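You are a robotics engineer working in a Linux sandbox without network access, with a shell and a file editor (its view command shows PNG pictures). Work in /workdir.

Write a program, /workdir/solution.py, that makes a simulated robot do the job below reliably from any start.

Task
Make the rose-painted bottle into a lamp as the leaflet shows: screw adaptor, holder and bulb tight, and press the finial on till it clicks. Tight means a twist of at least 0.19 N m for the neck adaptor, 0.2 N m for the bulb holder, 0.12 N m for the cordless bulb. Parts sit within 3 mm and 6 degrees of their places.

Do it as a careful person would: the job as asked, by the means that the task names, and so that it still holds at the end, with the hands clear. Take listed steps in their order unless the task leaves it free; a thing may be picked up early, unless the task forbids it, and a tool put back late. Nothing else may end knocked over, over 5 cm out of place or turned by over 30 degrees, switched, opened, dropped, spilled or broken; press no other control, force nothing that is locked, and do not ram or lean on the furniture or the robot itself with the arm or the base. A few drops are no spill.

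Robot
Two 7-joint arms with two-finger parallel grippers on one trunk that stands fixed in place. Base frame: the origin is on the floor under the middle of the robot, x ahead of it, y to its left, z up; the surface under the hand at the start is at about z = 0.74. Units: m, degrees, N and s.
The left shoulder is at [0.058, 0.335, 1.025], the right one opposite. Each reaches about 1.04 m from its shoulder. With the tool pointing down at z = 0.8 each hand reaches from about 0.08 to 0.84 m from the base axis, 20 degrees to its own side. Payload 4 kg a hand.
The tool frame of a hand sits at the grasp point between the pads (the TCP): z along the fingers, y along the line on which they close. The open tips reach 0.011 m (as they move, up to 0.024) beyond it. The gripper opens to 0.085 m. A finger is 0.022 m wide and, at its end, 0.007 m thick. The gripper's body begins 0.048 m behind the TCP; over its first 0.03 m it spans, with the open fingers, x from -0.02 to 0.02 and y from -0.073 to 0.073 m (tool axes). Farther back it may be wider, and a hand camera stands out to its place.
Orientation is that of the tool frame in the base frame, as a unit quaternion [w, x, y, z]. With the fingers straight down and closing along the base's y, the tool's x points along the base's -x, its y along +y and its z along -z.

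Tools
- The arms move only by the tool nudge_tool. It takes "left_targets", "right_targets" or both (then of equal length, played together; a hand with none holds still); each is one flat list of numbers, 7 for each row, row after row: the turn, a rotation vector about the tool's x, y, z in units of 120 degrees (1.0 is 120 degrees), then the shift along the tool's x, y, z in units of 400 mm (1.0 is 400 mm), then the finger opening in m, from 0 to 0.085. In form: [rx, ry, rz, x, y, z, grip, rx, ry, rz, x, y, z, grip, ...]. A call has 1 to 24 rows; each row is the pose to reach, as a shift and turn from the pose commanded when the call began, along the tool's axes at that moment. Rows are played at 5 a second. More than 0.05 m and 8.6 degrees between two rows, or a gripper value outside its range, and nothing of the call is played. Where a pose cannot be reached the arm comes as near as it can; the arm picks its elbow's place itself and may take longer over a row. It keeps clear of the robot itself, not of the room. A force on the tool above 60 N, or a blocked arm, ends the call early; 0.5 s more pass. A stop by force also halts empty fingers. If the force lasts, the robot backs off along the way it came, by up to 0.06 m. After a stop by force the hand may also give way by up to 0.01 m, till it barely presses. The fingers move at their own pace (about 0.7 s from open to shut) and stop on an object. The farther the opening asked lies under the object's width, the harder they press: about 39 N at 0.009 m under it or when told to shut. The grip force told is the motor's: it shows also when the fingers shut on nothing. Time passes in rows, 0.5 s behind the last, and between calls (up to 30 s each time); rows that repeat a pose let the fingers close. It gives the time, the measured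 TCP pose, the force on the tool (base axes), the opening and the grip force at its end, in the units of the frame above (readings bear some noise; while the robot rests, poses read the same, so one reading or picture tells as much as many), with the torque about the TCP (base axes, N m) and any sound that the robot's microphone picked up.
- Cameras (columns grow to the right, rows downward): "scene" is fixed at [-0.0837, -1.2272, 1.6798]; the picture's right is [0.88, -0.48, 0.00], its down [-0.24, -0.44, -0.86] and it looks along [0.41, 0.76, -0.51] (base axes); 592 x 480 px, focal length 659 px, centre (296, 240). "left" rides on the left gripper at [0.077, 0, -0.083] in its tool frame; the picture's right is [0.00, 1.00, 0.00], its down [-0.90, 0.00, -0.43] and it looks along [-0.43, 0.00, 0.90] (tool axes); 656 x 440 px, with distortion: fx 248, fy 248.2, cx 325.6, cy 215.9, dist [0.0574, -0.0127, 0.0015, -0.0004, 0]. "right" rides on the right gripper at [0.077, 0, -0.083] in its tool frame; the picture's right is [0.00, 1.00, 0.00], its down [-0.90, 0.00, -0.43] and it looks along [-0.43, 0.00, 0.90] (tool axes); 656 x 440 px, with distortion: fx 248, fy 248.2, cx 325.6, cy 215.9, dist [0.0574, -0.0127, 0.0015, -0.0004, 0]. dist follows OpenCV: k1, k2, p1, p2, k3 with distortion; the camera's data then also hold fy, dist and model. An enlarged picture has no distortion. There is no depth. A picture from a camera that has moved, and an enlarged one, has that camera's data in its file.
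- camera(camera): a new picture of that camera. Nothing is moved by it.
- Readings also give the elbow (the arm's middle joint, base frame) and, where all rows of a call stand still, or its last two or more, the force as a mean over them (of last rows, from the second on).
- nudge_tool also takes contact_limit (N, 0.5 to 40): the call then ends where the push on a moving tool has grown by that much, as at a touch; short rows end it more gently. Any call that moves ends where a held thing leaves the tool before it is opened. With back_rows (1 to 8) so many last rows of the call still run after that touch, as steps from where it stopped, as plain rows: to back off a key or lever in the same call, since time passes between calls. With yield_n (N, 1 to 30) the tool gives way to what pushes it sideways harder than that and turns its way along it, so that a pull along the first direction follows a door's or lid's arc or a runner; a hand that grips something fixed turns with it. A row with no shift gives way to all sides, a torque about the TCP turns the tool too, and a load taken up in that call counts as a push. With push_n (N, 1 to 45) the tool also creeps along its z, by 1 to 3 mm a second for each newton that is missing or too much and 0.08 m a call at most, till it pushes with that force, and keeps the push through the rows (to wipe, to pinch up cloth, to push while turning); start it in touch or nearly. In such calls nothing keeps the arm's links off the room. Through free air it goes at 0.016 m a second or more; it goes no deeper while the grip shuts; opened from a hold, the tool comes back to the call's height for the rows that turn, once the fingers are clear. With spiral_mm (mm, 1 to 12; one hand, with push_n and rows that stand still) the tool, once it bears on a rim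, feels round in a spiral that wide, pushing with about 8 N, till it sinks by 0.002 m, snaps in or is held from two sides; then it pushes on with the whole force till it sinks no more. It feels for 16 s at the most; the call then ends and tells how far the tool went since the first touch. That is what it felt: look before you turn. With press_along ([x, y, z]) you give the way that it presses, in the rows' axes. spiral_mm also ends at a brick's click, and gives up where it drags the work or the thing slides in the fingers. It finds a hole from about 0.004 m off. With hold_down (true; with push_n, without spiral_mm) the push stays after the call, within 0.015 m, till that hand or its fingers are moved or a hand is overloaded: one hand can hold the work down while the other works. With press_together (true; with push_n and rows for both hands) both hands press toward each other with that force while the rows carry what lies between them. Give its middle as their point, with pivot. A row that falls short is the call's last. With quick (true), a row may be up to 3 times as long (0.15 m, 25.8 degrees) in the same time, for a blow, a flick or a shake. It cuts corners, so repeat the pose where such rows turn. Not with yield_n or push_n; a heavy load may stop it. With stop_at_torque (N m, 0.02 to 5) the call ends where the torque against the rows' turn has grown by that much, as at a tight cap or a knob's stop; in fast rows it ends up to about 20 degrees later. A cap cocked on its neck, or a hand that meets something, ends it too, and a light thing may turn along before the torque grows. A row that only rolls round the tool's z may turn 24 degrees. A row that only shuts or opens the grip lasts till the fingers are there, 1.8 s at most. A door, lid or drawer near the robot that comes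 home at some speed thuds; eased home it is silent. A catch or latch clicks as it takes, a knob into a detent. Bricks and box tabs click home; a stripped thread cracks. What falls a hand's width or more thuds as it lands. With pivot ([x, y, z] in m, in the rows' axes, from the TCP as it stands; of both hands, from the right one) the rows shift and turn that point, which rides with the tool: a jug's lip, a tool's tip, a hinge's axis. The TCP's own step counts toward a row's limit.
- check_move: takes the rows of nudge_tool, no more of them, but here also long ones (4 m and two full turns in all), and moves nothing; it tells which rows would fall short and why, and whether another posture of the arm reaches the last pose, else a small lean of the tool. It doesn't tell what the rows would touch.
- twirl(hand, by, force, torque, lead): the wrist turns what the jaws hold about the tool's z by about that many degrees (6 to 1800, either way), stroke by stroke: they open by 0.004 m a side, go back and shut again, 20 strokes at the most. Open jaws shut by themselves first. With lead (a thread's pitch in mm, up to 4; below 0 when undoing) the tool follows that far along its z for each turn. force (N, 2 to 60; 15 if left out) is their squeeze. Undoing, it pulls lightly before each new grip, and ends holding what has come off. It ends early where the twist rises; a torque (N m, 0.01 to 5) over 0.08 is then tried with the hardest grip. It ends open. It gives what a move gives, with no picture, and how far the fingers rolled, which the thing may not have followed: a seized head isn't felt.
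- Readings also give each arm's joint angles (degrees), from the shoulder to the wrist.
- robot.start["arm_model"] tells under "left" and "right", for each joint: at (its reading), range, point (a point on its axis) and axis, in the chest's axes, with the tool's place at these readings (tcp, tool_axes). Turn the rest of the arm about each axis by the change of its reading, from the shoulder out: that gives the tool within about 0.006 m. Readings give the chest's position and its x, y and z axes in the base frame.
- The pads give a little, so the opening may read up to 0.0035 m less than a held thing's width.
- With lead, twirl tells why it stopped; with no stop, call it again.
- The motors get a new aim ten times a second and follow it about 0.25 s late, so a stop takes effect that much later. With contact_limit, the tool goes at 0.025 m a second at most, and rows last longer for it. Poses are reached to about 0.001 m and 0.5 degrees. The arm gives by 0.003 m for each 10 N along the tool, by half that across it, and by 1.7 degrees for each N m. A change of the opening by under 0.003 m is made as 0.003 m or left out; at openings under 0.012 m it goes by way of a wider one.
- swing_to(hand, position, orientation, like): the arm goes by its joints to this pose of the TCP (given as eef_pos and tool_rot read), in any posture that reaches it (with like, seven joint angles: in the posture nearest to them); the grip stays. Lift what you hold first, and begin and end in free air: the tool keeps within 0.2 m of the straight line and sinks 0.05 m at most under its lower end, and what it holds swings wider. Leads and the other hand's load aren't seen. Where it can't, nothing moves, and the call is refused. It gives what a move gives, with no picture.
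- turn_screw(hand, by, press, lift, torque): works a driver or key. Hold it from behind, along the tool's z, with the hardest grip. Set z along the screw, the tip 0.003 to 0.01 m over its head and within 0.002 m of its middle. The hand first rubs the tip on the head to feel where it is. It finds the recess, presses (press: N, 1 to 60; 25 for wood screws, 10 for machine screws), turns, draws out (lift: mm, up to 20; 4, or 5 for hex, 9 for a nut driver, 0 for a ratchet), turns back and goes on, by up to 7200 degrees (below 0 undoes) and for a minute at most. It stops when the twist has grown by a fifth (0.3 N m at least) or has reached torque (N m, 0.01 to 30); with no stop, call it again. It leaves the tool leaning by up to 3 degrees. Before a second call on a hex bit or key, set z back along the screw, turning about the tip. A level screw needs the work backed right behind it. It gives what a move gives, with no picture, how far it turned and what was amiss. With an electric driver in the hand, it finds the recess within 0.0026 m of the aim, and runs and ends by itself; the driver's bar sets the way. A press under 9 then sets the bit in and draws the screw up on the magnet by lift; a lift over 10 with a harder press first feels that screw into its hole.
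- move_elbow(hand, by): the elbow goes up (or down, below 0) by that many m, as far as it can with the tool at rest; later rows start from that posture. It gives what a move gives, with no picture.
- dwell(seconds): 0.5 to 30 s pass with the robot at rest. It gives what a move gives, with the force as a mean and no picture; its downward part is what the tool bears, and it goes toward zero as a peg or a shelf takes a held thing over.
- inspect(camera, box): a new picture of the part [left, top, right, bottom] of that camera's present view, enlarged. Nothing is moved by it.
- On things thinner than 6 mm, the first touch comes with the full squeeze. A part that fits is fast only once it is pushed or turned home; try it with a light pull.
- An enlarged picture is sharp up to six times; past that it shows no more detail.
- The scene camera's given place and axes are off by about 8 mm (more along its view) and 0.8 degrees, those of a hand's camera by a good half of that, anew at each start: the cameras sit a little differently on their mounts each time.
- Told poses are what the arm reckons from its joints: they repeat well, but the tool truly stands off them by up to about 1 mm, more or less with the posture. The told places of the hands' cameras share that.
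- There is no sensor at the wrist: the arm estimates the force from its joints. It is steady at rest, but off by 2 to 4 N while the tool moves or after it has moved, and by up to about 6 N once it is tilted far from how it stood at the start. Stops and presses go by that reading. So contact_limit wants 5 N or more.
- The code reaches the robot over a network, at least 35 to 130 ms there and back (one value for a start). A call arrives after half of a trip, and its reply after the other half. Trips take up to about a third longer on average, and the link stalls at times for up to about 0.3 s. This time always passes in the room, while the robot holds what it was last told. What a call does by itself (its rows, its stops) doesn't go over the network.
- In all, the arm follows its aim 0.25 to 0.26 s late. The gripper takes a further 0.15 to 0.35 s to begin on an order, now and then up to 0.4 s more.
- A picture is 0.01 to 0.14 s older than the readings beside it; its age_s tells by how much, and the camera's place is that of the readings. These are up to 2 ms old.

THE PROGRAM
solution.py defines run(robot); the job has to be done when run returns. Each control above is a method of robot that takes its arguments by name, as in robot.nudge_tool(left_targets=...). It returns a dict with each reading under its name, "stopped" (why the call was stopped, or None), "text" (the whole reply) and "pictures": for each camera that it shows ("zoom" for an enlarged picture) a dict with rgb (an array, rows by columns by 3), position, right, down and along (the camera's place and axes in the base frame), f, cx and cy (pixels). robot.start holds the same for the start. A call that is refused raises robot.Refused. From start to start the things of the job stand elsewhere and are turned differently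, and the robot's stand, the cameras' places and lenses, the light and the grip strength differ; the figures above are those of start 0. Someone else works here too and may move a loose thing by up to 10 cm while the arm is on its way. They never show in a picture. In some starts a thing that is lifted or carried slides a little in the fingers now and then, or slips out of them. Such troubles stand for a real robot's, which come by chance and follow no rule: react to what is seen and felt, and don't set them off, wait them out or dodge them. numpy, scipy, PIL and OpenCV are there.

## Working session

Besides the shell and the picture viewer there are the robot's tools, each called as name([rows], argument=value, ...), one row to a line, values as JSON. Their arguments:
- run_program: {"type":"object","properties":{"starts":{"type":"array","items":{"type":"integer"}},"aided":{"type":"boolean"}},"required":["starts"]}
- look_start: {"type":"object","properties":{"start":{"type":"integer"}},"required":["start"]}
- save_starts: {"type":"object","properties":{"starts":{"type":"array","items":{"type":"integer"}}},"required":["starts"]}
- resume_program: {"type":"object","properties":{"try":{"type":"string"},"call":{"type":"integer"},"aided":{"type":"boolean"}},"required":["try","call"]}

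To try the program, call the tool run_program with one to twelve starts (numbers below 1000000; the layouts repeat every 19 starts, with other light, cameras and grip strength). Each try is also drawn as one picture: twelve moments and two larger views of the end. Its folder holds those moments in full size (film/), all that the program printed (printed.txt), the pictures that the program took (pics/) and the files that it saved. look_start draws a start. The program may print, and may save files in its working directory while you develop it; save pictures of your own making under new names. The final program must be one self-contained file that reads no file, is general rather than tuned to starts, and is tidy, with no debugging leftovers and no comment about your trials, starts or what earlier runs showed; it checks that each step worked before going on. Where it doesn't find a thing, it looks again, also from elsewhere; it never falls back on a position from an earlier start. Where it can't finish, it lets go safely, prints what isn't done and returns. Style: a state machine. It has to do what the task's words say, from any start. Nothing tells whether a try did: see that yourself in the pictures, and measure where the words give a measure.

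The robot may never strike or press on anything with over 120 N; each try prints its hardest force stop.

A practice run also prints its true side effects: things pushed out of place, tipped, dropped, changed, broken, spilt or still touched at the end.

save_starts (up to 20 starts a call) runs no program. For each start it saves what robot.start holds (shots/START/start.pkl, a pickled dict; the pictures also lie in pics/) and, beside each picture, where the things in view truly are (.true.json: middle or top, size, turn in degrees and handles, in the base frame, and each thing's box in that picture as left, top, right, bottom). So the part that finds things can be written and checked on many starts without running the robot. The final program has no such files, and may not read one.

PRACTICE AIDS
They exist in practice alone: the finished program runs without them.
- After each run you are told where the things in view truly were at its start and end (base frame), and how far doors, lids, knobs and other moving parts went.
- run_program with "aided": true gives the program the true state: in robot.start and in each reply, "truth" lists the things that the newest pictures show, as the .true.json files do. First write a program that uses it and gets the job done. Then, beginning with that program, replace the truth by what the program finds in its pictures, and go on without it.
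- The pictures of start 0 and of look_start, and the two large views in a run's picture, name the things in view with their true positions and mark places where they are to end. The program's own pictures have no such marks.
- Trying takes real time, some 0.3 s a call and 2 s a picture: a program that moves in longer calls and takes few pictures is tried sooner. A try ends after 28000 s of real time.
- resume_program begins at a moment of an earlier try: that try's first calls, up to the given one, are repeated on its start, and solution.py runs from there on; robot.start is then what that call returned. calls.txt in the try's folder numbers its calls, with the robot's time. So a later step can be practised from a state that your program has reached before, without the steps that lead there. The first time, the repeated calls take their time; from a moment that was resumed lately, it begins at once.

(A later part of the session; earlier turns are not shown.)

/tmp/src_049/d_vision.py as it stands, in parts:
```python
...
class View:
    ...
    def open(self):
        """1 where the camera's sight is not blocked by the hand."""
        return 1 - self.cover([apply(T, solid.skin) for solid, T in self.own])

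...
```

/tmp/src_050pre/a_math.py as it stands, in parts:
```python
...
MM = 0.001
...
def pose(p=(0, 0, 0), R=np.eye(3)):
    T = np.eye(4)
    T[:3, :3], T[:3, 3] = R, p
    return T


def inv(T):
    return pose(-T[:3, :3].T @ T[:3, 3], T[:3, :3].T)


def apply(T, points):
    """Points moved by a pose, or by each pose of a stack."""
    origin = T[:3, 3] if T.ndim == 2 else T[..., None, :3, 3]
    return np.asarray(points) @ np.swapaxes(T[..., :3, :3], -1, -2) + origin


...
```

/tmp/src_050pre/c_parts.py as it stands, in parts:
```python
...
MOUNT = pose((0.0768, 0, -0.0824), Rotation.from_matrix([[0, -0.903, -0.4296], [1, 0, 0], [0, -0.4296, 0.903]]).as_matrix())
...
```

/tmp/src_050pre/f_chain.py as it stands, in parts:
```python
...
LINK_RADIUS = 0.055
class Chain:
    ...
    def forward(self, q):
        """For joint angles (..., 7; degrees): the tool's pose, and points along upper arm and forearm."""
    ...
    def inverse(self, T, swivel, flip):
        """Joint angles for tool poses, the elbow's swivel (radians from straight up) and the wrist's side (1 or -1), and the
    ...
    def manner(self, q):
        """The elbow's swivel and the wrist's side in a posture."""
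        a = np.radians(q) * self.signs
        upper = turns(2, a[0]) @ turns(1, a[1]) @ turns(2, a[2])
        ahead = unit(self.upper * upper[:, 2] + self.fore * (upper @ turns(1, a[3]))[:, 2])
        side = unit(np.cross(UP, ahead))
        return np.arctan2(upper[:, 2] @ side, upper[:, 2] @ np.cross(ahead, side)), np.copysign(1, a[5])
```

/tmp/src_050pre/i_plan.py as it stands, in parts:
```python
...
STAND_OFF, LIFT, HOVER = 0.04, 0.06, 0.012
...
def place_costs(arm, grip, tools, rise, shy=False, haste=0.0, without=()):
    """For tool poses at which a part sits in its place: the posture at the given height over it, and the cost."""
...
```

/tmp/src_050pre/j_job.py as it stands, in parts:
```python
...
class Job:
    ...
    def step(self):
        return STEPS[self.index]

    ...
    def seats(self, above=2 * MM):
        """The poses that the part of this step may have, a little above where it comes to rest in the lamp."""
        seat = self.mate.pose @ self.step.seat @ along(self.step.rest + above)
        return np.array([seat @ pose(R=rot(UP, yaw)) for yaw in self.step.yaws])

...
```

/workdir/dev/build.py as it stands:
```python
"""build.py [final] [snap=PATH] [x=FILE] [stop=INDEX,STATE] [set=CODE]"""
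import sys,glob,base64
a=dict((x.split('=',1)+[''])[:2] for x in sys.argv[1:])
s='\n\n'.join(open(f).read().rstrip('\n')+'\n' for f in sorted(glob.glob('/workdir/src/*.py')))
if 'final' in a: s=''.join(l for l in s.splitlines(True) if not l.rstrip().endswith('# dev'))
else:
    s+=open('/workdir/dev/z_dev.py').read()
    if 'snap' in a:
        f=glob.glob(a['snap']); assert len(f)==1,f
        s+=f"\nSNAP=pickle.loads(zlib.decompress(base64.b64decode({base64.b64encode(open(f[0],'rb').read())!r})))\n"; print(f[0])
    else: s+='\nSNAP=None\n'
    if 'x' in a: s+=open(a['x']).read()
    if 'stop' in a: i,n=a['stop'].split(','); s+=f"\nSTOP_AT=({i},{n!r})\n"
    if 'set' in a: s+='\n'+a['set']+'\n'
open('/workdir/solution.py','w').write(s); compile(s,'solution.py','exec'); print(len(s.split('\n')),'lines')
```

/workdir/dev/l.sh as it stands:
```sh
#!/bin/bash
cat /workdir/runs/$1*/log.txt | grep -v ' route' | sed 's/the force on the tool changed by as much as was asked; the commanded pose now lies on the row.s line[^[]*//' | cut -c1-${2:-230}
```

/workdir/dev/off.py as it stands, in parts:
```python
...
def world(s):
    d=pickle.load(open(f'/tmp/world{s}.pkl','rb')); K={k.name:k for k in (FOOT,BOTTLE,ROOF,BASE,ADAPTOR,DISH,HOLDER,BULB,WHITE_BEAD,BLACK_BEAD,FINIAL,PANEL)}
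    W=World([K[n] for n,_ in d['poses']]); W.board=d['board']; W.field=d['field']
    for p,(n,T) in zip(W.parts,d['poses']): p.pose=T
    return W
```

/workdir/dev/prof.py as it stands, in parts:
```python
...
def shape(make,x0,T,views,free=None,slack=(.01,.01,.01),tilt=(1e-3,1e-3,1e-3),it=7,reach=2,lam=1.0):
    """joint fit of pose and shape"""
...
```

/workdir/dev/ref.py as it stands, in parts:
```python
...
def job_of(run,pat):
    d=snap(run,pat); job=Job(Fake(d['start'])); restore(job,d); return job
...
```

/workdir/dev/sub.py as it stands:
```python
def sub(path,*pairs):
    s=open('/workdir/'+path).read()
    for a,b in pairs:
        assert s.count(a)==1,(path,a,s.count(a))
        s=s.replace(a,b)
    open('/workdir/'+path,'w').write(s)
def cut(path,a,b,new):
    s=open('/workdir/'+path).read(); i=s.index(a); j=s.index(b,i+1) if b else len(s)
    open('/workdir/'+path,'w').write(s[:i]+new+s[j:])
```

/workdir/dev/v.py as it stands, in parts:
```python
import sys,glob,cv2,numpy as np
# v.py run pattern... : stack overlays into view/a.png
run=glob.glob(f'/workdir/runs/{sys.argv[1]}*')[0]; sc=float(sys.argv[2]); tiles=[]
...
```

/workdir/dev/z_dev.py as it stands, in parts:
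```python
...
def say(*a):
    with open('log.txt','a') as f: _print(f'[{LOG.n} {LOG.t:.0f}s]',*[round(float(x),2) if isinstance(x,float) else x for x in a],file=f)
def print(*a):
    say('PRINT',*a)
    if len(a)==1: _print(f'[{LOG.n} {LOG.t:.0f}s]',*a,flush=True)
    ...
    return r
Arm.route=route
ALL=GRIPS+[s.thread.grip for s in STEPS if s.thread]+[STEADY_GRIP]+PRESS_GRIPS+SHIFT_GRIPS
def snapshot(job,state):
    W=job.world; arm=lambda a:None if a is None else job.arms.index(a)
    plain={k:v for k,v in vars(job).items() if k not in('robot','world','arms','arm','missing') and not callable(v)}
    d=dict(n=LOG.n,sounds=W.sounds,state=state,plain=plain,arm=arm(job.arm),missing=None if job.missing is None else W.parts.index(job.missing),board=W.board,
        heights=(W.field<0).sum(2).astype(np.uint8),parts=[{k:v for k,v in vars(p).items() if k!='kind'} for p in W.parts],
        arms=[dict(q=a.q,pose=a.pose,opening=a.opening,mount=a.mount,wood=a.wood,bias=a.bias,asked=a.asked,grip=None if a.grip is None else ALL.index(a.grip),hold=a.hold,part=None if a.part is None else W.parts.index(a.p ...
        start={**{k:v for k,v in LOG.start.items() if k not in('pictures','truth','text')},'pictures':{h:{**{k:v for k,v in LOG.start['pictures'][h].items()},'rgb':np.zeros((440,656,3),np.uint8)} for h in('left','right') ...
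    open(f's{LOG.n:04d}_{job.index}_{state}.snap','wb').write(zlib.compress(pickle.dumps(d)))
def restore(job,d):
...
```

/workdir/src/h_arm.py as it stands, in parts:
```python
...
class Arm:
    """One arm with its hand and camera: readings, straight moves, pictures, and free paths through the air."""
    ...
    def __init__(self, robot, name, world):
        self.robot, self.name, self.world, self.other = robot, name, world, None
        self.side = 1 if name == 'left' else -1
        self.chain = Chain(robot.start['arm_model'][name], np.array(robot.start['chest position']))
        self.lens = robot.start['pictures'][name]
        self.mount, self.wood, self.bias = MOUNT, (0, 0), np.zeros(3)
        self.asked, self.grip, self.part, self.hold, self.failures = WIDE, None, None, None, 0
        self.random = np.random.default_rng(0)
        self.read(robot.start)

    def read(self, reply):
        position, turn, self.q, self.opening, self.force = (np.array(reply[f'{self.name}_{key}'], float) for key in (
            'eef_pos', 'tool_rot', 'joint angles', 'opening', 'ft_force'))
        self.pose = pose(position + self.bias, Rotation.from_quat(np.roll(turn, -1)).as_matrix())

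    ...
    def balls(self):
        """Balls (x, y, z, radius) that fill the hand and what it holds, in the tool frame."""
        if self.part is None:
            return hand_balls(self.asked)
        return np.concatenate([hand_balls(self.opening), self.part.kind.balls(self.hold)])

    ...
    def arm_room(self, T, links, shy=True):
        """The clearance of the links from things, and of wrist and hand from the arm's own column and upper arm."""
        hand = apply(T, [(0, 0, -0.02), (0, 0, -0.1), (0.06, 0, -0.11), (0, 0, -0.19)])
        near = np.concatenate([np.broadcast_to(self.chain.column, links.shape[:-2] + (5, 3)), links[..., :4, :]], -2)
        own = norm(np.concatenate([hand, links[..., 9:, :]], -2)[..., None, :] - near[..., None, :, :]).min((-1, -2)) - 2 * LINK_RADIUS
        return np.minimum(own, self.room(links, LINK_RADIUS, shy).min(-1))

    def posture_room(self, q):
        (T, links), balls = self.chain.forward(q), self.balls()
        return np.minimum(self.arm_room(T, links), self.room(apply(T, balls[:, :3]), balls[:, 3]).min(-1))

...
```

```bash
cd /workdir && cat > dev/pics.py <<'EOF'
"""pics.py RUN FROMCALL TOCALL : contact sheet of the program's own pictures"""
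import sys,glob,cv2,numpy as np,json
run,a,b=sys.argv[1],int(sys.argv[2]),int(sys.argv[3])
calls=[l.split() for l in open(f'runs/{run}/calls.txt') if 'inspect' in l]
pics=sorted(glob.glob(f'runs/{run}/pics/*_zoom.png'))
ims=[]
for c,p in zip(calls,pics):
    if a<=int(c[0])<=b:
        im=cv2.imread(p); s=min(400/im.shape[1],300/im.shape[0]); im=cv2.resize(im,None,fx=s,fy=s,interpolation=cv2.INTER_AREA)
        t=np.zeros((300,400,3),np.uint8); t[:im.shape[0],:im.shape[1]]=im
        j=json.load(open(p[:-3]+'json')); print(c[0],c[1],p.split('/')[-1],np.round(j['position'],3),np.round(j['along'],2))
        cv2.putText(t,f'{c[0]} {c[1]}s',(4,18),0,0.6,(0,255,255),2); ims.append(t)
while len(ims)%3: ims.append(ims[0]*0)
cv2.imwrite('view/a.png',np.vstack([np.hstack(ims[i:i+3]) for i in range(0,len(ims),3)]))
EOF
python dev/pics.py 050_start210 400 450; cp view/a.png view/b.png;  python dev/pics.py 050_start207 370 415
```

```text
403 750.7 446_zoom.png [ 0.43  -0.137  1.13 ] [ 0.04  0.44 -0.9 ]
414 775.0 458_zoom.png [ 0.477 -0.483  0.9  ] [ 0.57 -0.28 -0.78]
417 777.3 461_zoom.png [ 0.417 -0.453  0.872] [ 0.56 -0.28 -0.78]
425 787.0 469_zoom.png [ 0.421 -0.468  0.893] [ 0.59 -0.2  -0.78]
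429 795.4 473_zoom.png [0.337 0.01  1.163] [ 0.52 -0.13 -0.84]
432 798.3 476_zoom.png [ 0.427 -0.049  1.164] [ 0.52 -0.13 -0.84]
436 805.0 480_zoom.png [0.592 0.096 1.142] [-0.76 -0.42 -0.5 ]
441 816.8 486_zoom.png [0.448 0.01  1.064] [ 0.    0.24 -0.97]
445 826.3 490_zoom.png [ 0.371 -0.084  1.063] [-0.24  0.   -0.97]
449 839.0 494_zoom.png [ 0.492 -0.103  1.063] [ 0.22  0.12 -0.97]
370 585.2 411_zoom.png [ 0.255 -0.176  1.041] [ 0.12 -0.21 -0.97]
373 590.7 414_zoom.png [ 0.366 -0.088  1.139] [ 0.32 -0.05 -0.95]
376 594.5 417_zoom.png [ 0.592 -0.087  1.14 ] [ 0.12 -0.11 -0.99]
379 597.9 420_zoom.png [ 0.67  -0.303  1.14 ] [-0.21 -0.12 -0.97]
382 601.5 423_zoom.png [ 0.43  -0.283  1.14 ] [-0.13 -0.21 -0.97]
386 612.2 427_zoom.png [0.383 0.111 1.14 ] [ 0.12  0.21 -0.97]
389 616.2 431_zoom.png [0.624 0.133 1.14 ] [-0.12  0.21 -0.97]
392 620.0 434_zoom.png [0.603 0.392 1.14 ] [-0.2   0.12 -0.97]
395 625.1 437_zoom.png [0.363 0.371 1.14 ] [ 0.    0.25 -0.97]
400 638.1 442_zoom.png [ 0.693 -0.327  0.942] [-0.5   0.26 -0.82]
404 641.7 446_zoom.png [ 0.752 -0.327  0.88 ] [-0.5   0.26 -0.83]
408 647.0 450_zoom.png [ 0.638 -0.217  1.04 ] [-0.21 -0.12 -0.97]
411 649.9 454_zoom.png [ 0.6   -0.331  1.04 ] [-0.21 -0.12 -0.97]
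414 653.6 457_zoom.png [ 0.719 -0.309  1.041] [-0.21 -0.12 -0.97]
```

View /workdir/view/b.png

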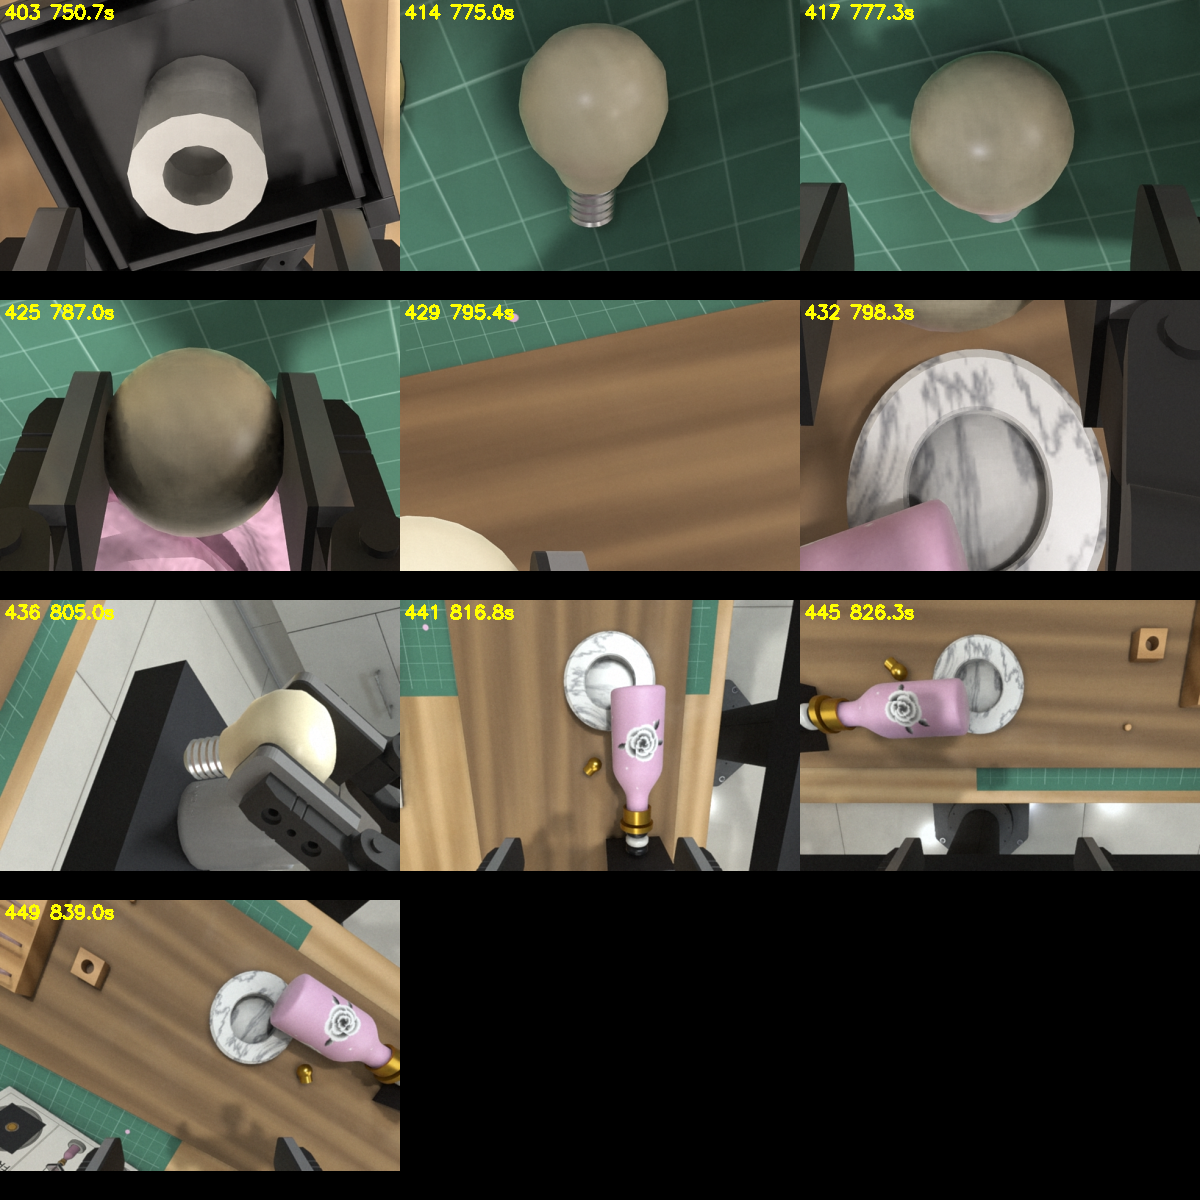

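View /workdir/view/a.png

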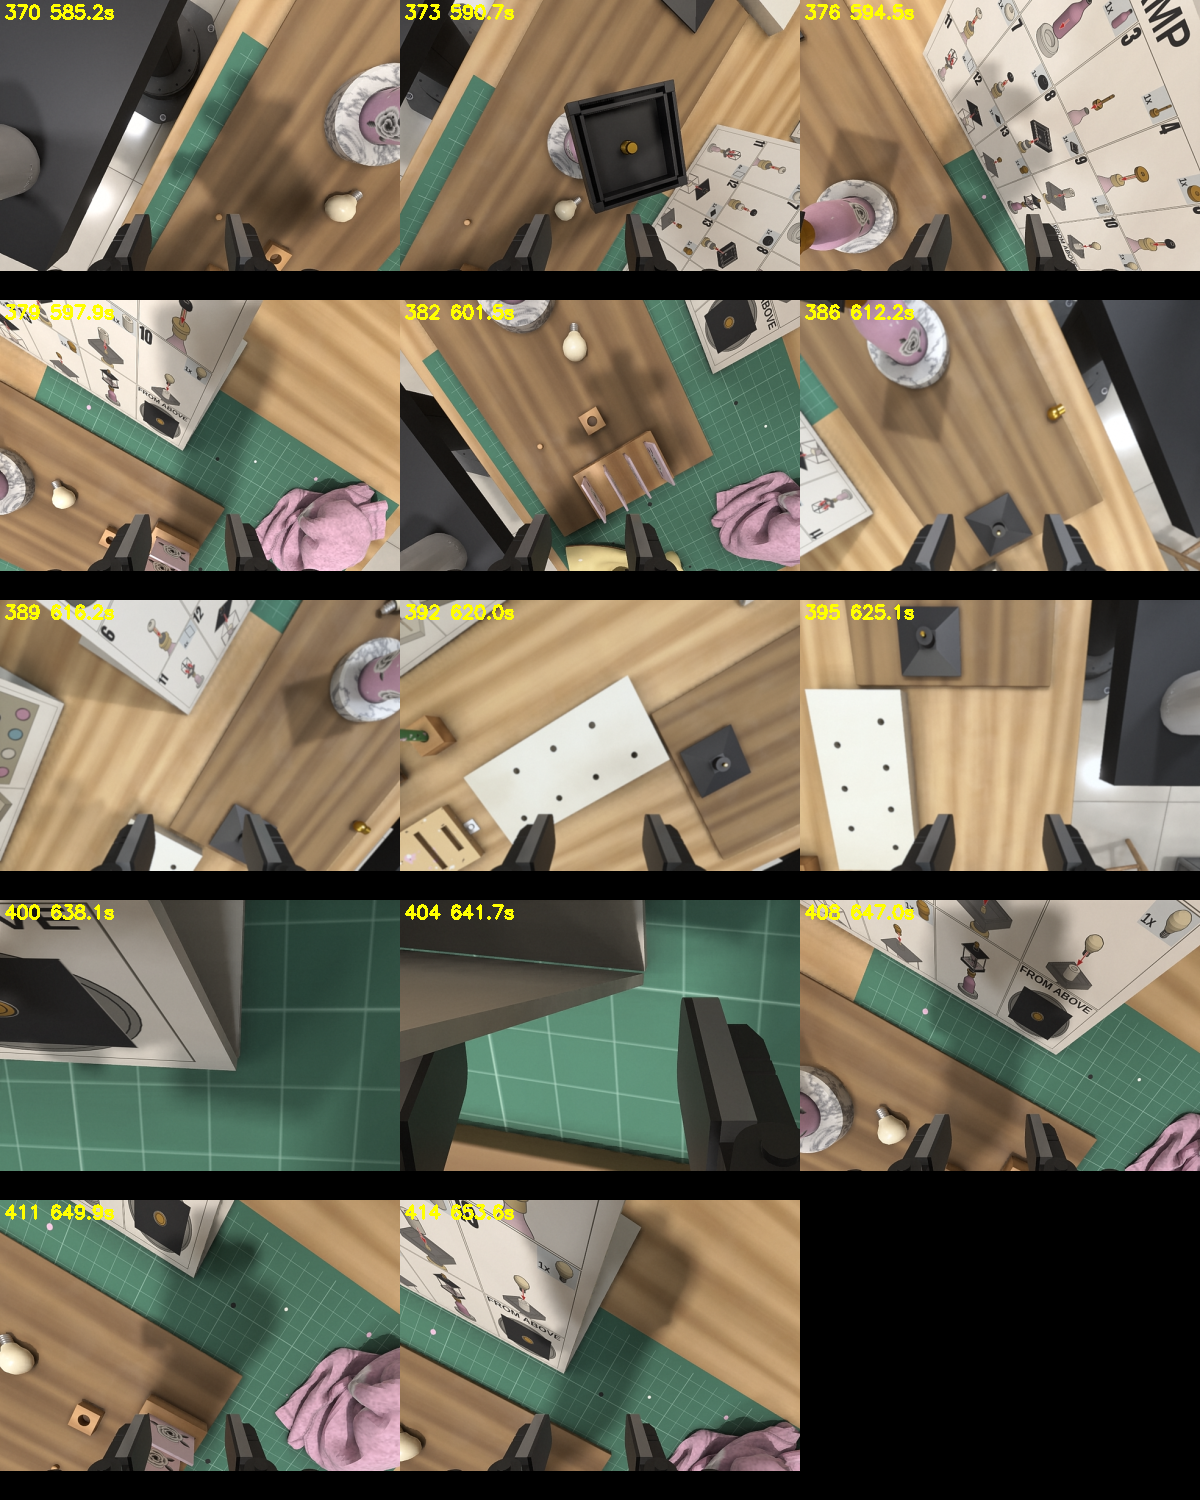

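```bash
cd /workdir && python dev/pics.py 050_start207 340 369; awk '$1>340 && $1<372' runs/050_start207/calls.txt | tr '\n' ';'; python - <<'EOF'
exec(open('/workdir/dev/sub.py').read())
sub('/workdir/dev/z_dev.py',("Arm.route=route\n","""Arm.route=route
_swing=Arm.swing
def swing(self,q,T=None):
    q0=self.q.copy(); t0=LOG.t
    try: return _swing(self,q,T)
    finally:
        room=self.posture_room(np.linspace(q0,self.q,41))
        say(' swing',self.name,'from',q0.round(1).tolist(),'to',q.round(1).tolist(),'off',float(np.abs(self.q-q).max()),'room',float(room.min()*1e3),'at',int(room.argmin()),'time',float(LOG.t-t0),'F',self.force)
Arm.swing=swing
"""))
EOF
python dev/build.py
```

```text
343 542.9 382_zoom.png [0.404 0.024 1.114] [ 0.31 -0.31 -0.9 ]
348 554.8 388_zoom.png [ 0.307 -0.158  0.93 ] [ 0.15 -0.09 -0.98]
351 557.6 391_zoom.png [ 0.276 -0.098  0.93 ] [ 0.15 -0.09 -0.98]
358 567.9 398_zoom.png [ 0.264 -0.095  0.947] [ 0.17 -0.08 -0.98]
364 579.1 404_zoom.png [ 0.344 -0.091  1.039] [-0.   -0.25 -0.97]
367 582.1 407_zoom.png [ 0.227 -0.058  1.04 ] [ 0.12 -0.2  -0.97]
341 541.6 s nudge_tool;342 542.8 s dwell;343 542.9 s inspect;344 546.2 s nudge_tool;345 549.1 s swing_to;346 553.2 s swing_to;347 554.5 s dwell;348 554.8 s inspect;349 556.3 s nudge_tool;350 557.5 s dwell;351 557.6 s inspect;352 560.3 s nudge_tool;353 561.1 s nudge_tool;354 563.4 s nudge_tool;355 565.1 s nudge_tool;356 566.6 s nudge_tool;357 567.7 s dwell;358 567.9 s inspect;359 570.1 s swing_to;360 571.7 s nudge_tool;361 573.0 s nudge_tool;362 577.8 s swing_to;363 578.9 s dwell;364 579.1 s inspect;365 580.8 s nudge_tool;366 581.9 s dwell;367 582.1 s inspect;368 583.9 s nudge_tool;369 585.1 s dwell;370 585.2 s inspect;371 589.4 s nudge_tool;2143 linesTraceback (most recent call last):
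  File "<stdin>", line 2, in <module>
  File "<string>", line 2, in sub
FileNotFoundError: [Errno 2] No such file or directory: '/workdir//workdir/dev/z_dev.py'
```

View /workdir/view/a.png

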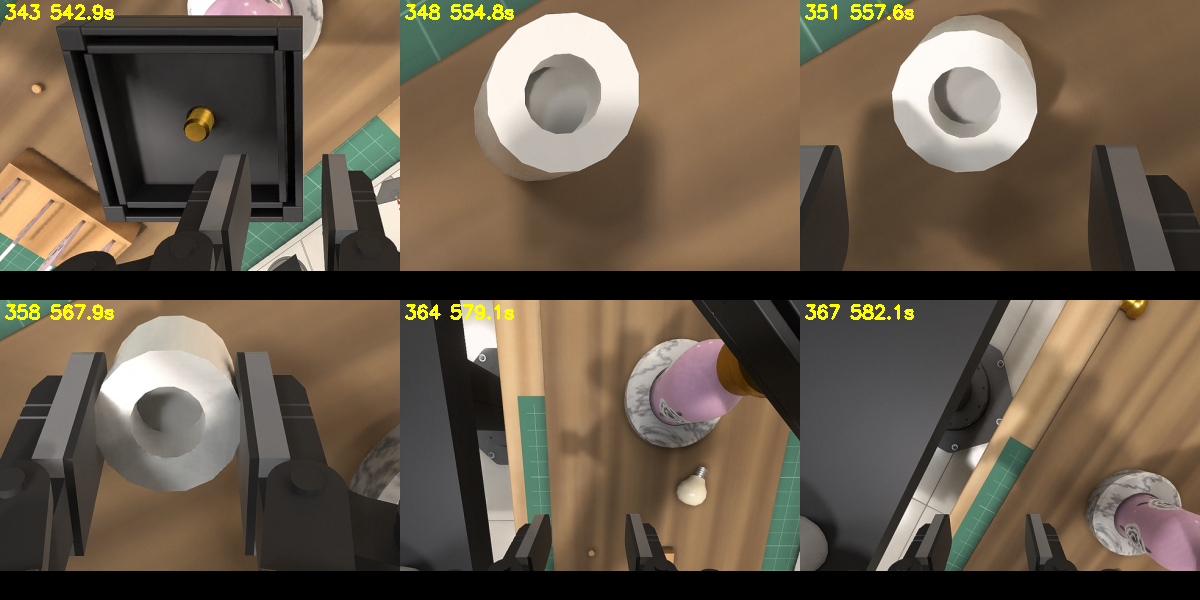

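```bash
cd /workdir && python - <<'EOF'
exec(open('/workdir/dev/sub.py').read())
sub('dev/z_dev.py',("Arm.route=route\n","""Arm.route=route
_swing=Arm.swing
def swing(self,q,T=None):
    q0=self.q.copy(); t0=LOG.t
    try: return _swing(self,q,T)
    finally:
        room=self.posture_room(np.linspace(q0,self.q,41))
        say(' swing',self.name,'from',q0.round(1).tolist(),'to',q.round(1).tolist(),'off',float(np.abs(self.q-q).max()),'room',float(room.min()*1e3),'at',int(room.argmin()),'time',float(LOG.t-t0),'F',self.force,'p',self.pose[:3,3].round(3).tolist())
Arm.swing=swing
"""))
EOF
python dev/build.py
```

```text
2151 lines
```

run_program(starts=[210,207], aided=false)

```text
start 210: the program ran to its end; ended at 1366 s after 786 calls; force stops 0; side effects: none; picture: runs/051_start210/film.png
truly, at the start (base frame, m): lamp foot middle [0.436, -0.058, 0.763], turned 81.0 degrees; lamp bottle middle [0.615, 0.251, 0.824], turned -33.0 degrees; brass dish middle [0.591, -0.343, 0.753], turned -116.0 degrees; wooden bead middle [0.356, 0.17, 0.755], turned -144.0 degrees; wooden bead middle [0.539, -0.268, 0.755], turned 15.0 degrees; wooden bead middle [0.319, -0.043, 0.747], turned 47.0 degrees; shade base middle [0.549, 0.138, 0.758], turned 109.0 degrees; shade panel middle [0.431, -0.365, 0.796], turned -90.0 degrees; shade panel middle [0.467, -0.365, 0.796], turned -90.0 degrees; shade panel middle [0.503, -0.365, 0.796], turned -90.0 degrees; shade panel middle [0.539, -0.365, 0.796], turned -90.0 degrees; shade roof middle [0.422, 0.282, 0.769], turned 36.0 degrees; neck adaptor middle [0.352, -0.268, 0.756], turned -101.0 degrees; bulb holder middle [0.587, -0.118, 0.766], turned 81.0 degrees; cordless bulb middle [0.52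, -0.501, 0.753], turned 68.0 degrees; finial middle [0.458, 0.043, 0.759], turned 135.0 degrees
truly, at the end (base frame, m): lamp foot middle [0.436, -0.058, 0.763], turned 81.0 degrees; lamp bottle middle [0.436, -0.059, 0.836], turned -105.0 degrees; brass dish middle [0.437, -0.059, 0.92], turned -83.0 degrees; wooden bead middle [0.436, -0.058, 0.957], turned -143.0 degrees; wooden bead middle [0.436, -0.059, 0.944], turned 38.0 degrees; wooden bead middle [0.436, -0.059, 0.931], turned -13.0 degrees; shade base middle [0.436, -0.06, 0.972], turned 104.0 degrees; shade panel middle [0.472, -0.052, 1.011], turned -76.0 degrees; shade panel middle [0.429, -0.025, 1.011], turned 14.0 degrees; shade panel middle [0.4, -0.068, 1.011], turned -76.0 degrees; shade panel middle [0.445, -0.096, 1.011], turned 14.0 degrees; shade roof middle [0.437, -0.059, 1.069], turned 14.0 degrees; neck adaptor middle [0.436, -0.059, 0.938], turned 117.0 degrees; bulb holder middle [0.436, -0.059, 0.984], turned 90.0 degrees; finial middle [0.437, -0.059, 1.094], turned -56.0 degrees; tea towel middle [0.416, -0.581, 0.759], its own corners [[0.417, -0.532, 0.741], [0.495, -0.677, 0.742], [0.459, -0.66, 0.772], [0.311, -0.474, 0.741]], 24% lying open
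[784 1366s] END index 14 real 2475 wait 2406 pics 140

start 207: the program ran to its end; ended at 1444 s after 801 calls; force stops 0; side effects: none; picture: runs/051_start207/film.png
truly, at the start (base frame, m): lamp foot middle [0.435, -0.055, 0.763], turned -90.0 degrees; lamp bottle middle [0.578, 0.121, 0.824], turned -25.0 degrees; brass dish middle [0.581, -0.251, 0.753], turned 130.0 degrees; wooden bead middle [0.339, 0.014, 0.755], turned 63.0 degrees; wooden bead middle [0.525, -0.364, 0.755], turned -54.0 degrees; wooden bead middle [0.342, 0.28, 0.755], turned -130.0 degrees; shade base middle [0.44, 0.146, 0.758], turned -5.0 degrees; shade panel middle [0.381, -0.365, 0.796], turned -90.0 degrees; shade panel middle [0.417, -0.365, 0.796], turned -90.0 degrees; shade panel middle [0.453, -0.365, 0.796], turned -90.0 degrees; shade panel middle [0.489, -0.365, 0.796], turned -90.0 degrees; shade roof middle [0.465, 0.25, 0.769], turned -90.0 degrees; neck adaptor middle [0.576, -0.148, 0.756], turned -63.0 degrees; bulb holder middle [0.308, -0.118, 0.766], turned 30.0 degrees; cordless bulb middle [0.47, -0.156, 0.762], turned 90.0 degrees; finial middle [0.295, 0.132, 0.759], turned 90.0 degrees
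truly, at the end (base frame, m): lamp foot middle [0.435, -0.055, 0.763], turned -90.0 degrees; lamp bottle middle [0.435, -0.054, 0.836], turned -70.0 degrees; brass dish middle [0.435, -0.054, 0.92], turned 166.0 degrees; wooden bead middle [0.435, -0.054, 0.931], turned 13.0 degrees; wooden bead middle [0.434, -0.054, 0.944], turned 6.0 degrees; wooden bead middle [0.435, -0.054, 0.957], turned -134.0 degrees; shade base middle [0.435, -0.054, 0.972], turned -3.0 degrees; shade panel middle [0.436, -0.018, 1.011], turned -3.0 degrees; shade panel middle [0.398, -0.052, 1.011], turned -93.0 degrees; shade panel middle [0.433, -0.09, 1.011], turned -3.0 degrees; shade panel middle [0.47, -0.056, 1.011], turned -93.0 degrees; shade roof middle [0.434, -0.054, 1.069], turned -94.0 degrees; neck adaptor middle [0.435, -0.054, 0.938], turned -60.0 degrees; bulb holder middle [0.435, -0.054, 0.984], turned -63.0 degrees; cordless bulb middle [0.435, -0.054, 1.014], turned -75.0 degrees; finial middle [0.434, -0.054, 1.094], turned -102.0 degrees
[439 820s] step 9: it slid in the hand
[453 840s] step 9: it slid in the hand
[664 1239s] step 13: it slid in the hand
[800 1444s] END index 14 real 2340 wait 2266 pics 146
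```

```bash
cd /workdir && md5sum solution.py /tmp/final_050.py && cat dev/r.sh && grep -n "== pick 8" -A22 runs/051_start210/log.txt | cut -c1-260; for r in 051_start210 051_start207; do grep " swing" runs/$r/log.txt | awk '{for(i=1;i<=NF;i++) if($i=="off") print $(i+1), $(i+3), $1,$2,$4}' | sort -rn | head -5; echo; grep " swing" runs/$r/log.txt | awk '{for(i=1;i<=NF;i++) if($i=="off") print $(i+3), $(i+5), $1,$2,$4}' | sort -n | head -8; echo; done
```

```text
9a059ba3cabb4cd296c8eefc03d8fa77  solution.py
8cd948256d36df2d08bcd75dda5ae901  /tmp/final_050.py
#!/bin/bash
# r.sh RUN FROM TO [width]
/workdir/dev/l.sh $1 ${4:-200} | awk -F'[][ ]' -v a=$2 -v b=$3 '$2>=a && $2<=b' | grep -v '== recover' | grep -v TRUE | sed 's/ real [0-9]* wait [0-9]*//; s/ cpu [0-9.]*//'
221:[406 746s] == pick 8 bulb real 1514 wait 1474 VmHWM:328 VmRSS:328
222-[406 746s]  way bulb right cost 0.96 lean 13.47 tilt 60.0 q [ -41.   39.  -33.  114. -128.  -29.  -50.] cpu 1.09
223-[406 746s]  route left 3 cpu 0.14
224-[407 752s]  swing left from [-25.0, 70.2, -40.1, 116.5, 102.8, -38.0, -7.1] to [-60.2, 24.5, -76.5, 112.5, 80.0, 31.3, -2.5] off 2.55 room 30.94 at 0 time 6.3 F [ 3.   1.5 -2.2] p [0.617, 0.37, 1.072]
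225-[408 756s]  swing left from [-59.3, 23.1, -74.1, 112.1, 77.4, 29.4, -0.6] to [-100.3, 25.8, -95.4, 92.5, 25.7, 90.1, -15.7] off 2.01 room 42.75 at 0 time 3.8 F [ 1.6  2.3 -0.6] p [0.331, 0.52, 1.1]
226-[409 757s]  route right 3 cpu 0.64
227-[410 761s]  swing right from [59.8, 23.8, 38.1, 79.3, -15.3, 81.8, -85.2] to [42.5, 13.6, 19.6, 92.4, -61.9, 37.0, -81.9] off 0.55 room 29.08 at 4 time 3.8 F [ 1.   2.8 -1.3] p [0.554, 0.078, 1.188]
228-[411 764s]  swing right from [43.0, 13.5, 20.2, 92.4, -61.9, 37.3, -82.3] to [25.2, 3.4, 1.2, 105.6, -108.5, -7.8, -78.7] off 3.3 room 45.0 at 0 time 3.2 F [-1.8  1.5 -0.5] p [0.632, -0.118, 1.23]
229-[412 767s]  swing right from [28.5, 3.2, 4.5, 105.6, -110.2, -7.8, -77.2] to [-33.5, 38.9, -31.9, 102.5, -138.1, -37.1, -43.6] off 1.02 room 27.25 at 40 time 3.3 F [0.2 0.1 1. ] p [0.562, -0.462, 0.838]
230-[417 771s]  fit bulb 2 score 0.79 319 moved [-0.42 -0.12 -1.59] tilt 72.55 yaw 172.62 
231-[417 771s]  way bulb right cost 0.73 lean 12.55 tilt 60.0 q [ -43.   39.  -32.  113. -134.  -28.  -40.] cpu 0.89
232-[422 778s] PRINT grasp 34.4 [-0.5  0.   0.8]
233-[425 781s]  hold bulb 1 score 0.88 125 moved [0.2  0.02 0.18] turned [0.01 0.1  0.01] o 34.4 middle [-8.72  0.02 17.56]
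234-[425 781s] == place 8 bulb real 1545 wait 1502 VmHWM:328 VmRSS:328
235-[425 781s]  route right 3 cpu 0.16
236-[426 785s]  swing right from [-44.5, 37.0, -34.3, 110.6, -138.0, -30.6, -36.0] to [-0.5, 7.1, -21.7, 91.6, -117.4, -57.2, 3.9] off 0.3 room 37.4 at 19 time 3.8 F [-0.6 -0.7  1.3] p [0.617, -0.372, 1.246]
237-[427 788s]  swing right from [-0.7, 6.9, -22.0, 91.9, -117.2, -57.1, 3.7] to [54.9, 29.2, -40.1, 105.7, -108.6, -93.0, 44.0] off 1.05 room -17.43 at 40 time 3.4 F [-0.5  0.4  1.4] p [0.367, 0.005, 1.054]
238-[432 792s]  fit bulb holder 2 score 0.89 198 moved [0.02 0.23 0.29] tilt 0.16 yaw -75.53 
239-[434 798s]  swing left from [-100.4, 24.2, -93.5, 92.3, 24.2, 89.5, -13.6] to [-20.4, 52.3, -50.5, 65.4, -24.0, 90.9, 27.9] off 0.62 room 45.0 at 0 time 4.5 F [-0.4  2.9 -1.9] p [0.495, 0.081, 1.087]
240-[436 799s]  fit bulb holder 1 score 0.58 98 moved [-1.8  -0.08  0.33] tilt 0.06 yaw -73.96 
241-[438 800s]  hold bulb 2 score 0.69 262 moved [-0.56 -0.46  1.34] turned [1.38 2.04 2.18] o 34.4 middle [-9.28 -0.44 18.9 ]
242-[442 807s] PRINT entry 8.63 11.8 [-1.7  2.1  4.7]
243-[443 809s] nudge_tool right STOP stopped in row 5 (right hand): the force on the tool changed by as much as was asked; the commanded pose now lies on the row's line, as far along as t [] [0.4266, -0.0536, 1.0414] F [-1.5, 1.1, 2.9] M [0.44, 0.17, -0.02] o 
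4.3 37.31 [755 1319s] right
4.28 33.26 [780 1358s] right
4.13 45.0 [453 830s] left
3.95 25.21 [656 1179s] right
3.91 40.8 [85 126s] left

-17.43 40 [427 788s] right
2.21 2 [352 542s] right
6.84 39 [503 1001s] right
10.07 40 [163 315s] right
11.25 40 [548 1053s] right
11.45 32 [468 850s] right
13.56 40 [203 365s] right
13.6 40 [314 497s] right

5.15 45.0 [513 1053s] left
4.33 45.0 [748 1356s] right
4.3 45.0 [514 1055s] left
4.1 15.19 [512 1050s] left
3.86 36.31 [796 1433s] right

-0.71 40 [112 174s] left
-0.71 40 [112 174s] left
6.65 6 [621 1191s] right
6.77 39 [618 1188s] right
10.52 33 [497 916s] right
11.75 2 [223 388s] right
12.27 36 [203 362s] right
12.9 13 [183 337s] right
```

```bash
cd /workdir && cat dev/ev.py | head -60; ls runs/051_start210/*.snap | tr '\n' ' ' | sed 's#runs/051_start210/##g'
```

```text
exec(open('/workdir/dev/ref.py').read())
import re,inspect as I_
def cases(run):
    """(call, state snapshot name, arm name, line) for two-view fits in pick/place"""
    d=glob.glob(f'/workdir/runs/{run}*')[0]; snaps=sorted(os.path.basename(f) for f in glob.glob(d+'/s*.snap')); arm=None; state=None
    for l in open(d+'/log.txt'):
        m=re.match(r'\[(\d+) \d+s\] == (\w+) (\d+)',l)
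        if m: state=f's{int(m[1]):04d}_{m[3]}_{m[2]}.snap'
        m=re.search(r' way .*? (left|right) cost',l)
        if m: arm=m[1]
        m=re.match(r'\[(\d+) \d+s\]  (fit|hold) ([a-z ]+) (\d) score (\S+)',l)
        if m and state in snaps: yield int(m[1]),state,arm,m[2],m[3],int(m[4]),l
def views_at(run,call,job,arm,n,own=None):
    F=sorted(glob.glob(f'/workdir/runs/{run}*/pics/*_zoom.png'),key=lambda f:int(os.path.basename(f).split('_')[0])); I=inspects(run,0,9999); k=I.index(call); V=[]
    for f in F[k-n+1:k+1]:
        p=loadpic(f[:-4]); tool=told(p)@inv(MOUNT); V.append(View(p,tool@arm.mount,moved(own or arm.own(),tool),arm.wood))
    return V
s0030_0_pick.snap s0045_0_place.snap s0065_0_check.snap s0067_1_pick.snap s0083_1_place.snap s0105_1_screw.snap s0138_1_check.snap s0140_2_pick.snap s0158_2_place.snap s0179_2_check.snap s0181_3_pick.snap s0197_3_place.snap s0219_3_check.snap s0221_4_pick.snap s0237_4_place.snap s0257_4_check.snap s0259_5_pick.snap s0275_5_place.snap s0295_5_check.snap s0297_6_pick.snap s0313_6_place.snap s0333_6_check.snap s0335_7_pick.snap s0351_7_place.snap s0371_7_screw.snap s0404_7_check.snap s0406_8_pick.snap s0425_8_place.snap s0446_8_screw.snap s0480_8_check.snap s0482_9_pick.snap s0501_9_place.snap s0522_9_check.snap s0530_10_pick.snap s0545_10_place.snap s0567_10_check.snap s0569_11_pick.snap s0586_11_place.snap s0606_11_check.snap s0608_12_pick.snap s0624_12_place.snap s0641_12_check.snap s0649_13_pick.snap s0666_13_place.snap s0687_13_check.snap s0689_14_pick.snap s0705_14_place.snap s0727_14_press.snap s0747_14_check.snap s0749_14_centre.snap s0774_14_centre.snap s0782_14_finish.snap 
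```

```bash
cd /workdir && cat dev/ref.py | head -50
```

```text
exec(open('/workdir/dev/prof.py').read())
def pk(run,name):
    d=pickle.load(open(glob.glob(f'/workdir/runs/{run}*/{name}.pkl')[0],'rb')); V=[]
    for rgb,f,c,cam,wood in d['views']:
        v=View(dict(rgb=rgb,f=f,cx=c[0]+.5,cy=c[1]+.5),cam,hand_solids(d['opening']) if 'opening' in d else (),wood); V.append(v)
    return d,V
import zlib
def snap(run,pat): return pickle.loads(zlib.decompress(open(sorted(glob.glob(f'/workdir/runs/{run}*/{pat}'))[0],'rb').read()))
def raw(run,k,hand,S=None):
    S=S or snap(run,'s*.snap'); a=S['arms'][hand=='left']
    p=loadpic(sorted(glob.glob(f'/workdir/runs/{run}*/pics/*zoom.png'))[k][:-4]); return View(p,told(p)@inv(MOUNT)@a['mount'],(),a['wood'])
class Fake:
    Refused=KeyError
    def __init__(s,start): s.start=start
ALL=GRIPS+[s.thread.grip for s in STEPS if s.thread]+[STEADY_GRIP]+PRESS_GRIPS+SHIFT_GRIPS
def restore(job,d):
    W=job.world
    if 'helper' in d:
        for i,a in enumerate(d['arms']): a['asked']=a['grip']; a['grip']=d['grip']+(d['grip']>10) if a['part'] is not None else None
        for p,v in zip(W.parts,d['parts']):
            if v['pose'] is not None and p.kind in(PANEL,BASE): v['pose']=v['pose']@pose(R=rot(UP,90))
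        d['parts'][-1]['mounted']=True; d['missing']=None
    vars(job).update(d['plain']); job.arm=job.arms[d['arm'] or 0]; W.board=d['board']; job.missing=None if d['missing'] is None else W.parts[d['missing']]
    solid=np.arange(W.CELLS[2])<d['heights'][...,None]; W.field=(ndimage.distance_transform_edt(~solid)-ndimage.distance_transform_edt(solid))*W.STEP
    for p,v in zip(W.parts,d['parts']): vars(p).update(v)
    for a,v in zip(job.arms,d['arms']): vars(a).update(v); a.part=None if v['part'] is None else W.parts[v['part']]; a.grip=None if v['grip'] is None else ALL[v['grip']]
def job_of(run,pat):
    d=snap(run,pat); job=Job(Fake(d['start'])); restore(job,d); return job
def callview(run,call,job=None,hand=None):
    """the View of inspect call number `call`"""
    F=sorted(glob.glob(f'/workdir/runs/{run}*/pics/*_zoom.png'),key=lambda f:int(os.path.basename(f).split('_')[0])); I=inspects(run,0,9999); p=loadpic(F[I.index(call)-len(I)][:-4])
    snaps=sorted(glob.glob(f'/workdir/runs/{run}*/s*.snap')); job=job or job_of(run,os.path.basename([s for s in snaps if int(os.path.basename(s)[1:5])<call][-1]))
    tool=told(p)@inv(MOUNT); a=job.arms[(hand or p['camera'])=='left'] if (hand or 'camera' in p) else job.arm
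    return View(p,tool@a.mount,moved(a.own(),tool),a.wood)
def inspects(run,a,b): return [int(l.split()[0]) for l in open(glob.glob(f'/workdir/runs/{run}*/calls.txt')[0]) if 'inspect' in l and a<=int(l.split()[0])<=b]
```

```bash
cd /workdir && cat > /tmp/a.py <<'EOF'
exec(open('/workdir/dev/ev.py').read())
np.set_printoptions(precision=3,suppress=True,linewidth=200)
job=job_of('051_start210','s0425*'); a=job.arms[0]
q=np.array([54.9, 29.2, -40.1, 105.7, -108.6, -93.0, 44.0])
T,links=a.chain.forward(q); b=a.balls()
print(T); print(np.c_[links,a.room(links,LINK_RADIUS),job.world.room(links)-LINK_RADIUS])
r=a.room(apply(T,b[:,:3]),b[:,3]); print(r.min(),b[r.argmin()],apply(T,b[r.argmin(),:3]), a.arm_room(T,links))
print(a.chain.manner(q), a.chain.shoulder, a.chain.upper,a.chain.fore,a.chain.hand)
qq,cost=place_costs(a,a.grip,job.seats(5*MM)@inv(a.hold),job.step.rise+HOVER,True,0.3)
for k in np.argsort(cost)[:8]: print(k,cost[k],qq[k].round(),a.posture_room(qq[k][None]), a.arm_room(*a.chain.forward(qq[k])))
import json
for n in (473,476):
    j=json.load(open(f'/workdir/runs/050_start210/pics/{n}_zoom.png'[:-3]+'json')); T=pose(j['position'],np.c_[j['right'],j['down'],j['along']])@inv(MOUNT); print(T)
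    for sw in (-60,-40,-20,0,20,40):
        q,room=a.chain.inverse(T,np.radians(sw),-1.0); print(sw,q.round(),room, a.arm_room(*a.chain.forward(q)))
EOF
python /tmp/a.py
```

```text
[[ 0.485 -0.257  0.836  0.367]
 [-0.129 -0.966 -0.223  0.005]
 [ 0.865  0.    -0.502  1.054]
 [ 0.     0.     0.     1.   ]]
[[ 0.088 -0.3    1.099  0.045  0.045]
 [ 0.111 -0.268  1.173  0.045  0.045]
 [ 0.135 -0.235  1.246  0.045  0.045]
 [ 0.158 -0.202  1.32   0.045  0.045]
 [ 0.182 -0.169  1.394  0.045  0.045]
 [ 0.167 -0.12   1.357  0.042  0.042]
 [ 0.152 -0.072  1.32   0.027  0.027]
 [ 0.138 -0.023  1.283  0.013  0.013]
 [ 0.123  0.026  1.246 -0.002 -0.002]
 [ 0.109  0.074  1.209 -0.016 -0.016]]
0.011291127095022793 [ 0.     0.    -0.28   0.052] [0.133 0.068 1.194] -0.016415890482886143
(np.float64(-0.34971532860133575), np.float64(-1.0)) [ 0.06  -0.33   1.025] 0.4207646821022524 0.3143204949441212 0.3095002269045586
4 0.8501648106376145 [  36.   23.  -49.  112. -104.  -87.   50.] [0.034] 0.044019609541085074
3 0.9996525221800068 [  45.   30.  -39.   99. -111.  -97.   48.] [0.034] 0.045000000000000005
11 1.0021908973226838 [-48.  37. -72. 108. -33.  45.  97.] [0.034] 0.045000000000000005
12 1.0117683602894192 [-37.  41. -63.  95. -27.  62. 100.] [0.034] 0.045000000000000005
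13 1.0221882711880839 [-26.  46. -56.  81. -23.  79. 103.] [0.034] 0.045000000000000005
10 1.0918478481270553 [-57.  33. -83. 120. -41.  26.  95.] [0.034] 0.045000000000000005
5 1.1607288858485043 [  9.  33. -86. 123. -90. -94.  52.] [0.034] 0.034514455550694094
14 1.1903722063738076 [-20.  60. -71.  66.  -4.  93.  95.] [0.034] 0.045000000000000005
[[ 0.51  -0.251  0.823  0.365]
 [-0.14  -0.968 -0.209  0.004]
 [ 0.849 -0.008 -0.529  1.055]
 [ 0.     0.     0.     1.   ]]
-60 [  36.   53.  -85.  105.  -94. -127.   37.] -9.503278595695889 -0.014332210478420822
-40 [  40.   39.  -67.  106. -101. -109.   40.] 8.285640579703255 -0.014336503808678354
-20 [  53.   28.  -41.  106. -110.  -92.   45.] 25.412011320103176 -0.0143385700275565
0 [  83.   22.   -0.  107. -119.  -75.   52.] 38.025325200903794 -0.03345338371399712
20 [ 115.   26.   44.  108. -132.  -61.   64.] 36.89948368395629 -0.08763620649169634
40 [ 129.   37.   72.  109. -150.  -49.   82.] 24.504097916059237 -0.12807567574908224
[[ 0.51  -0.252  0.823  0.456]
 [-0.14  -0.968 -0.209 -0.056]
 [ 0.849 -0.008 -0.528  1.055]
 [ 0.     0.     0.     1.   ]]
-60 [  18.   51.  -88.  111.  -86. -118.   47.] -1.3986081798716157 0.045000000000000005
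-40 [  20.   37.  -72.  112.  -94. -100.   47.] 17.263760262908832 0.045000000000000005
-20 [  33.   25.  -46.  112. -101.  -81.   50.] 33.12493106129078 0.045000000000000005
0 [  67.   18.   -0.  113. -111.  -64.   56.] 31.98816194736777 0.023655907030971597
20 [ 105.   23.   50.  114. -124.  -47.   66.] 30.744573123582654 -0.044330138492629435
40 [ 119.   35.   77.  115. -146.  -34.   87.] 28.619271713259423 -0.08938925688231006
```

```bash
cd /workdir && cat > solution.py <<'EOF'
import cv2


def run(robot):
    for key in ('t', 'right_joint angles', 'right_eef_pos', 'right_tool_rot', 'right_ft_force', 'left_joint angles', 'left_eef_pos'):
        print(key, robot.start[key])
    cv2.imwrite('probe.png', robot.camera(camera='scene')['pictures']['scene']['rgb'][..., ::-1])
EOF
```

```text
(no output)
```

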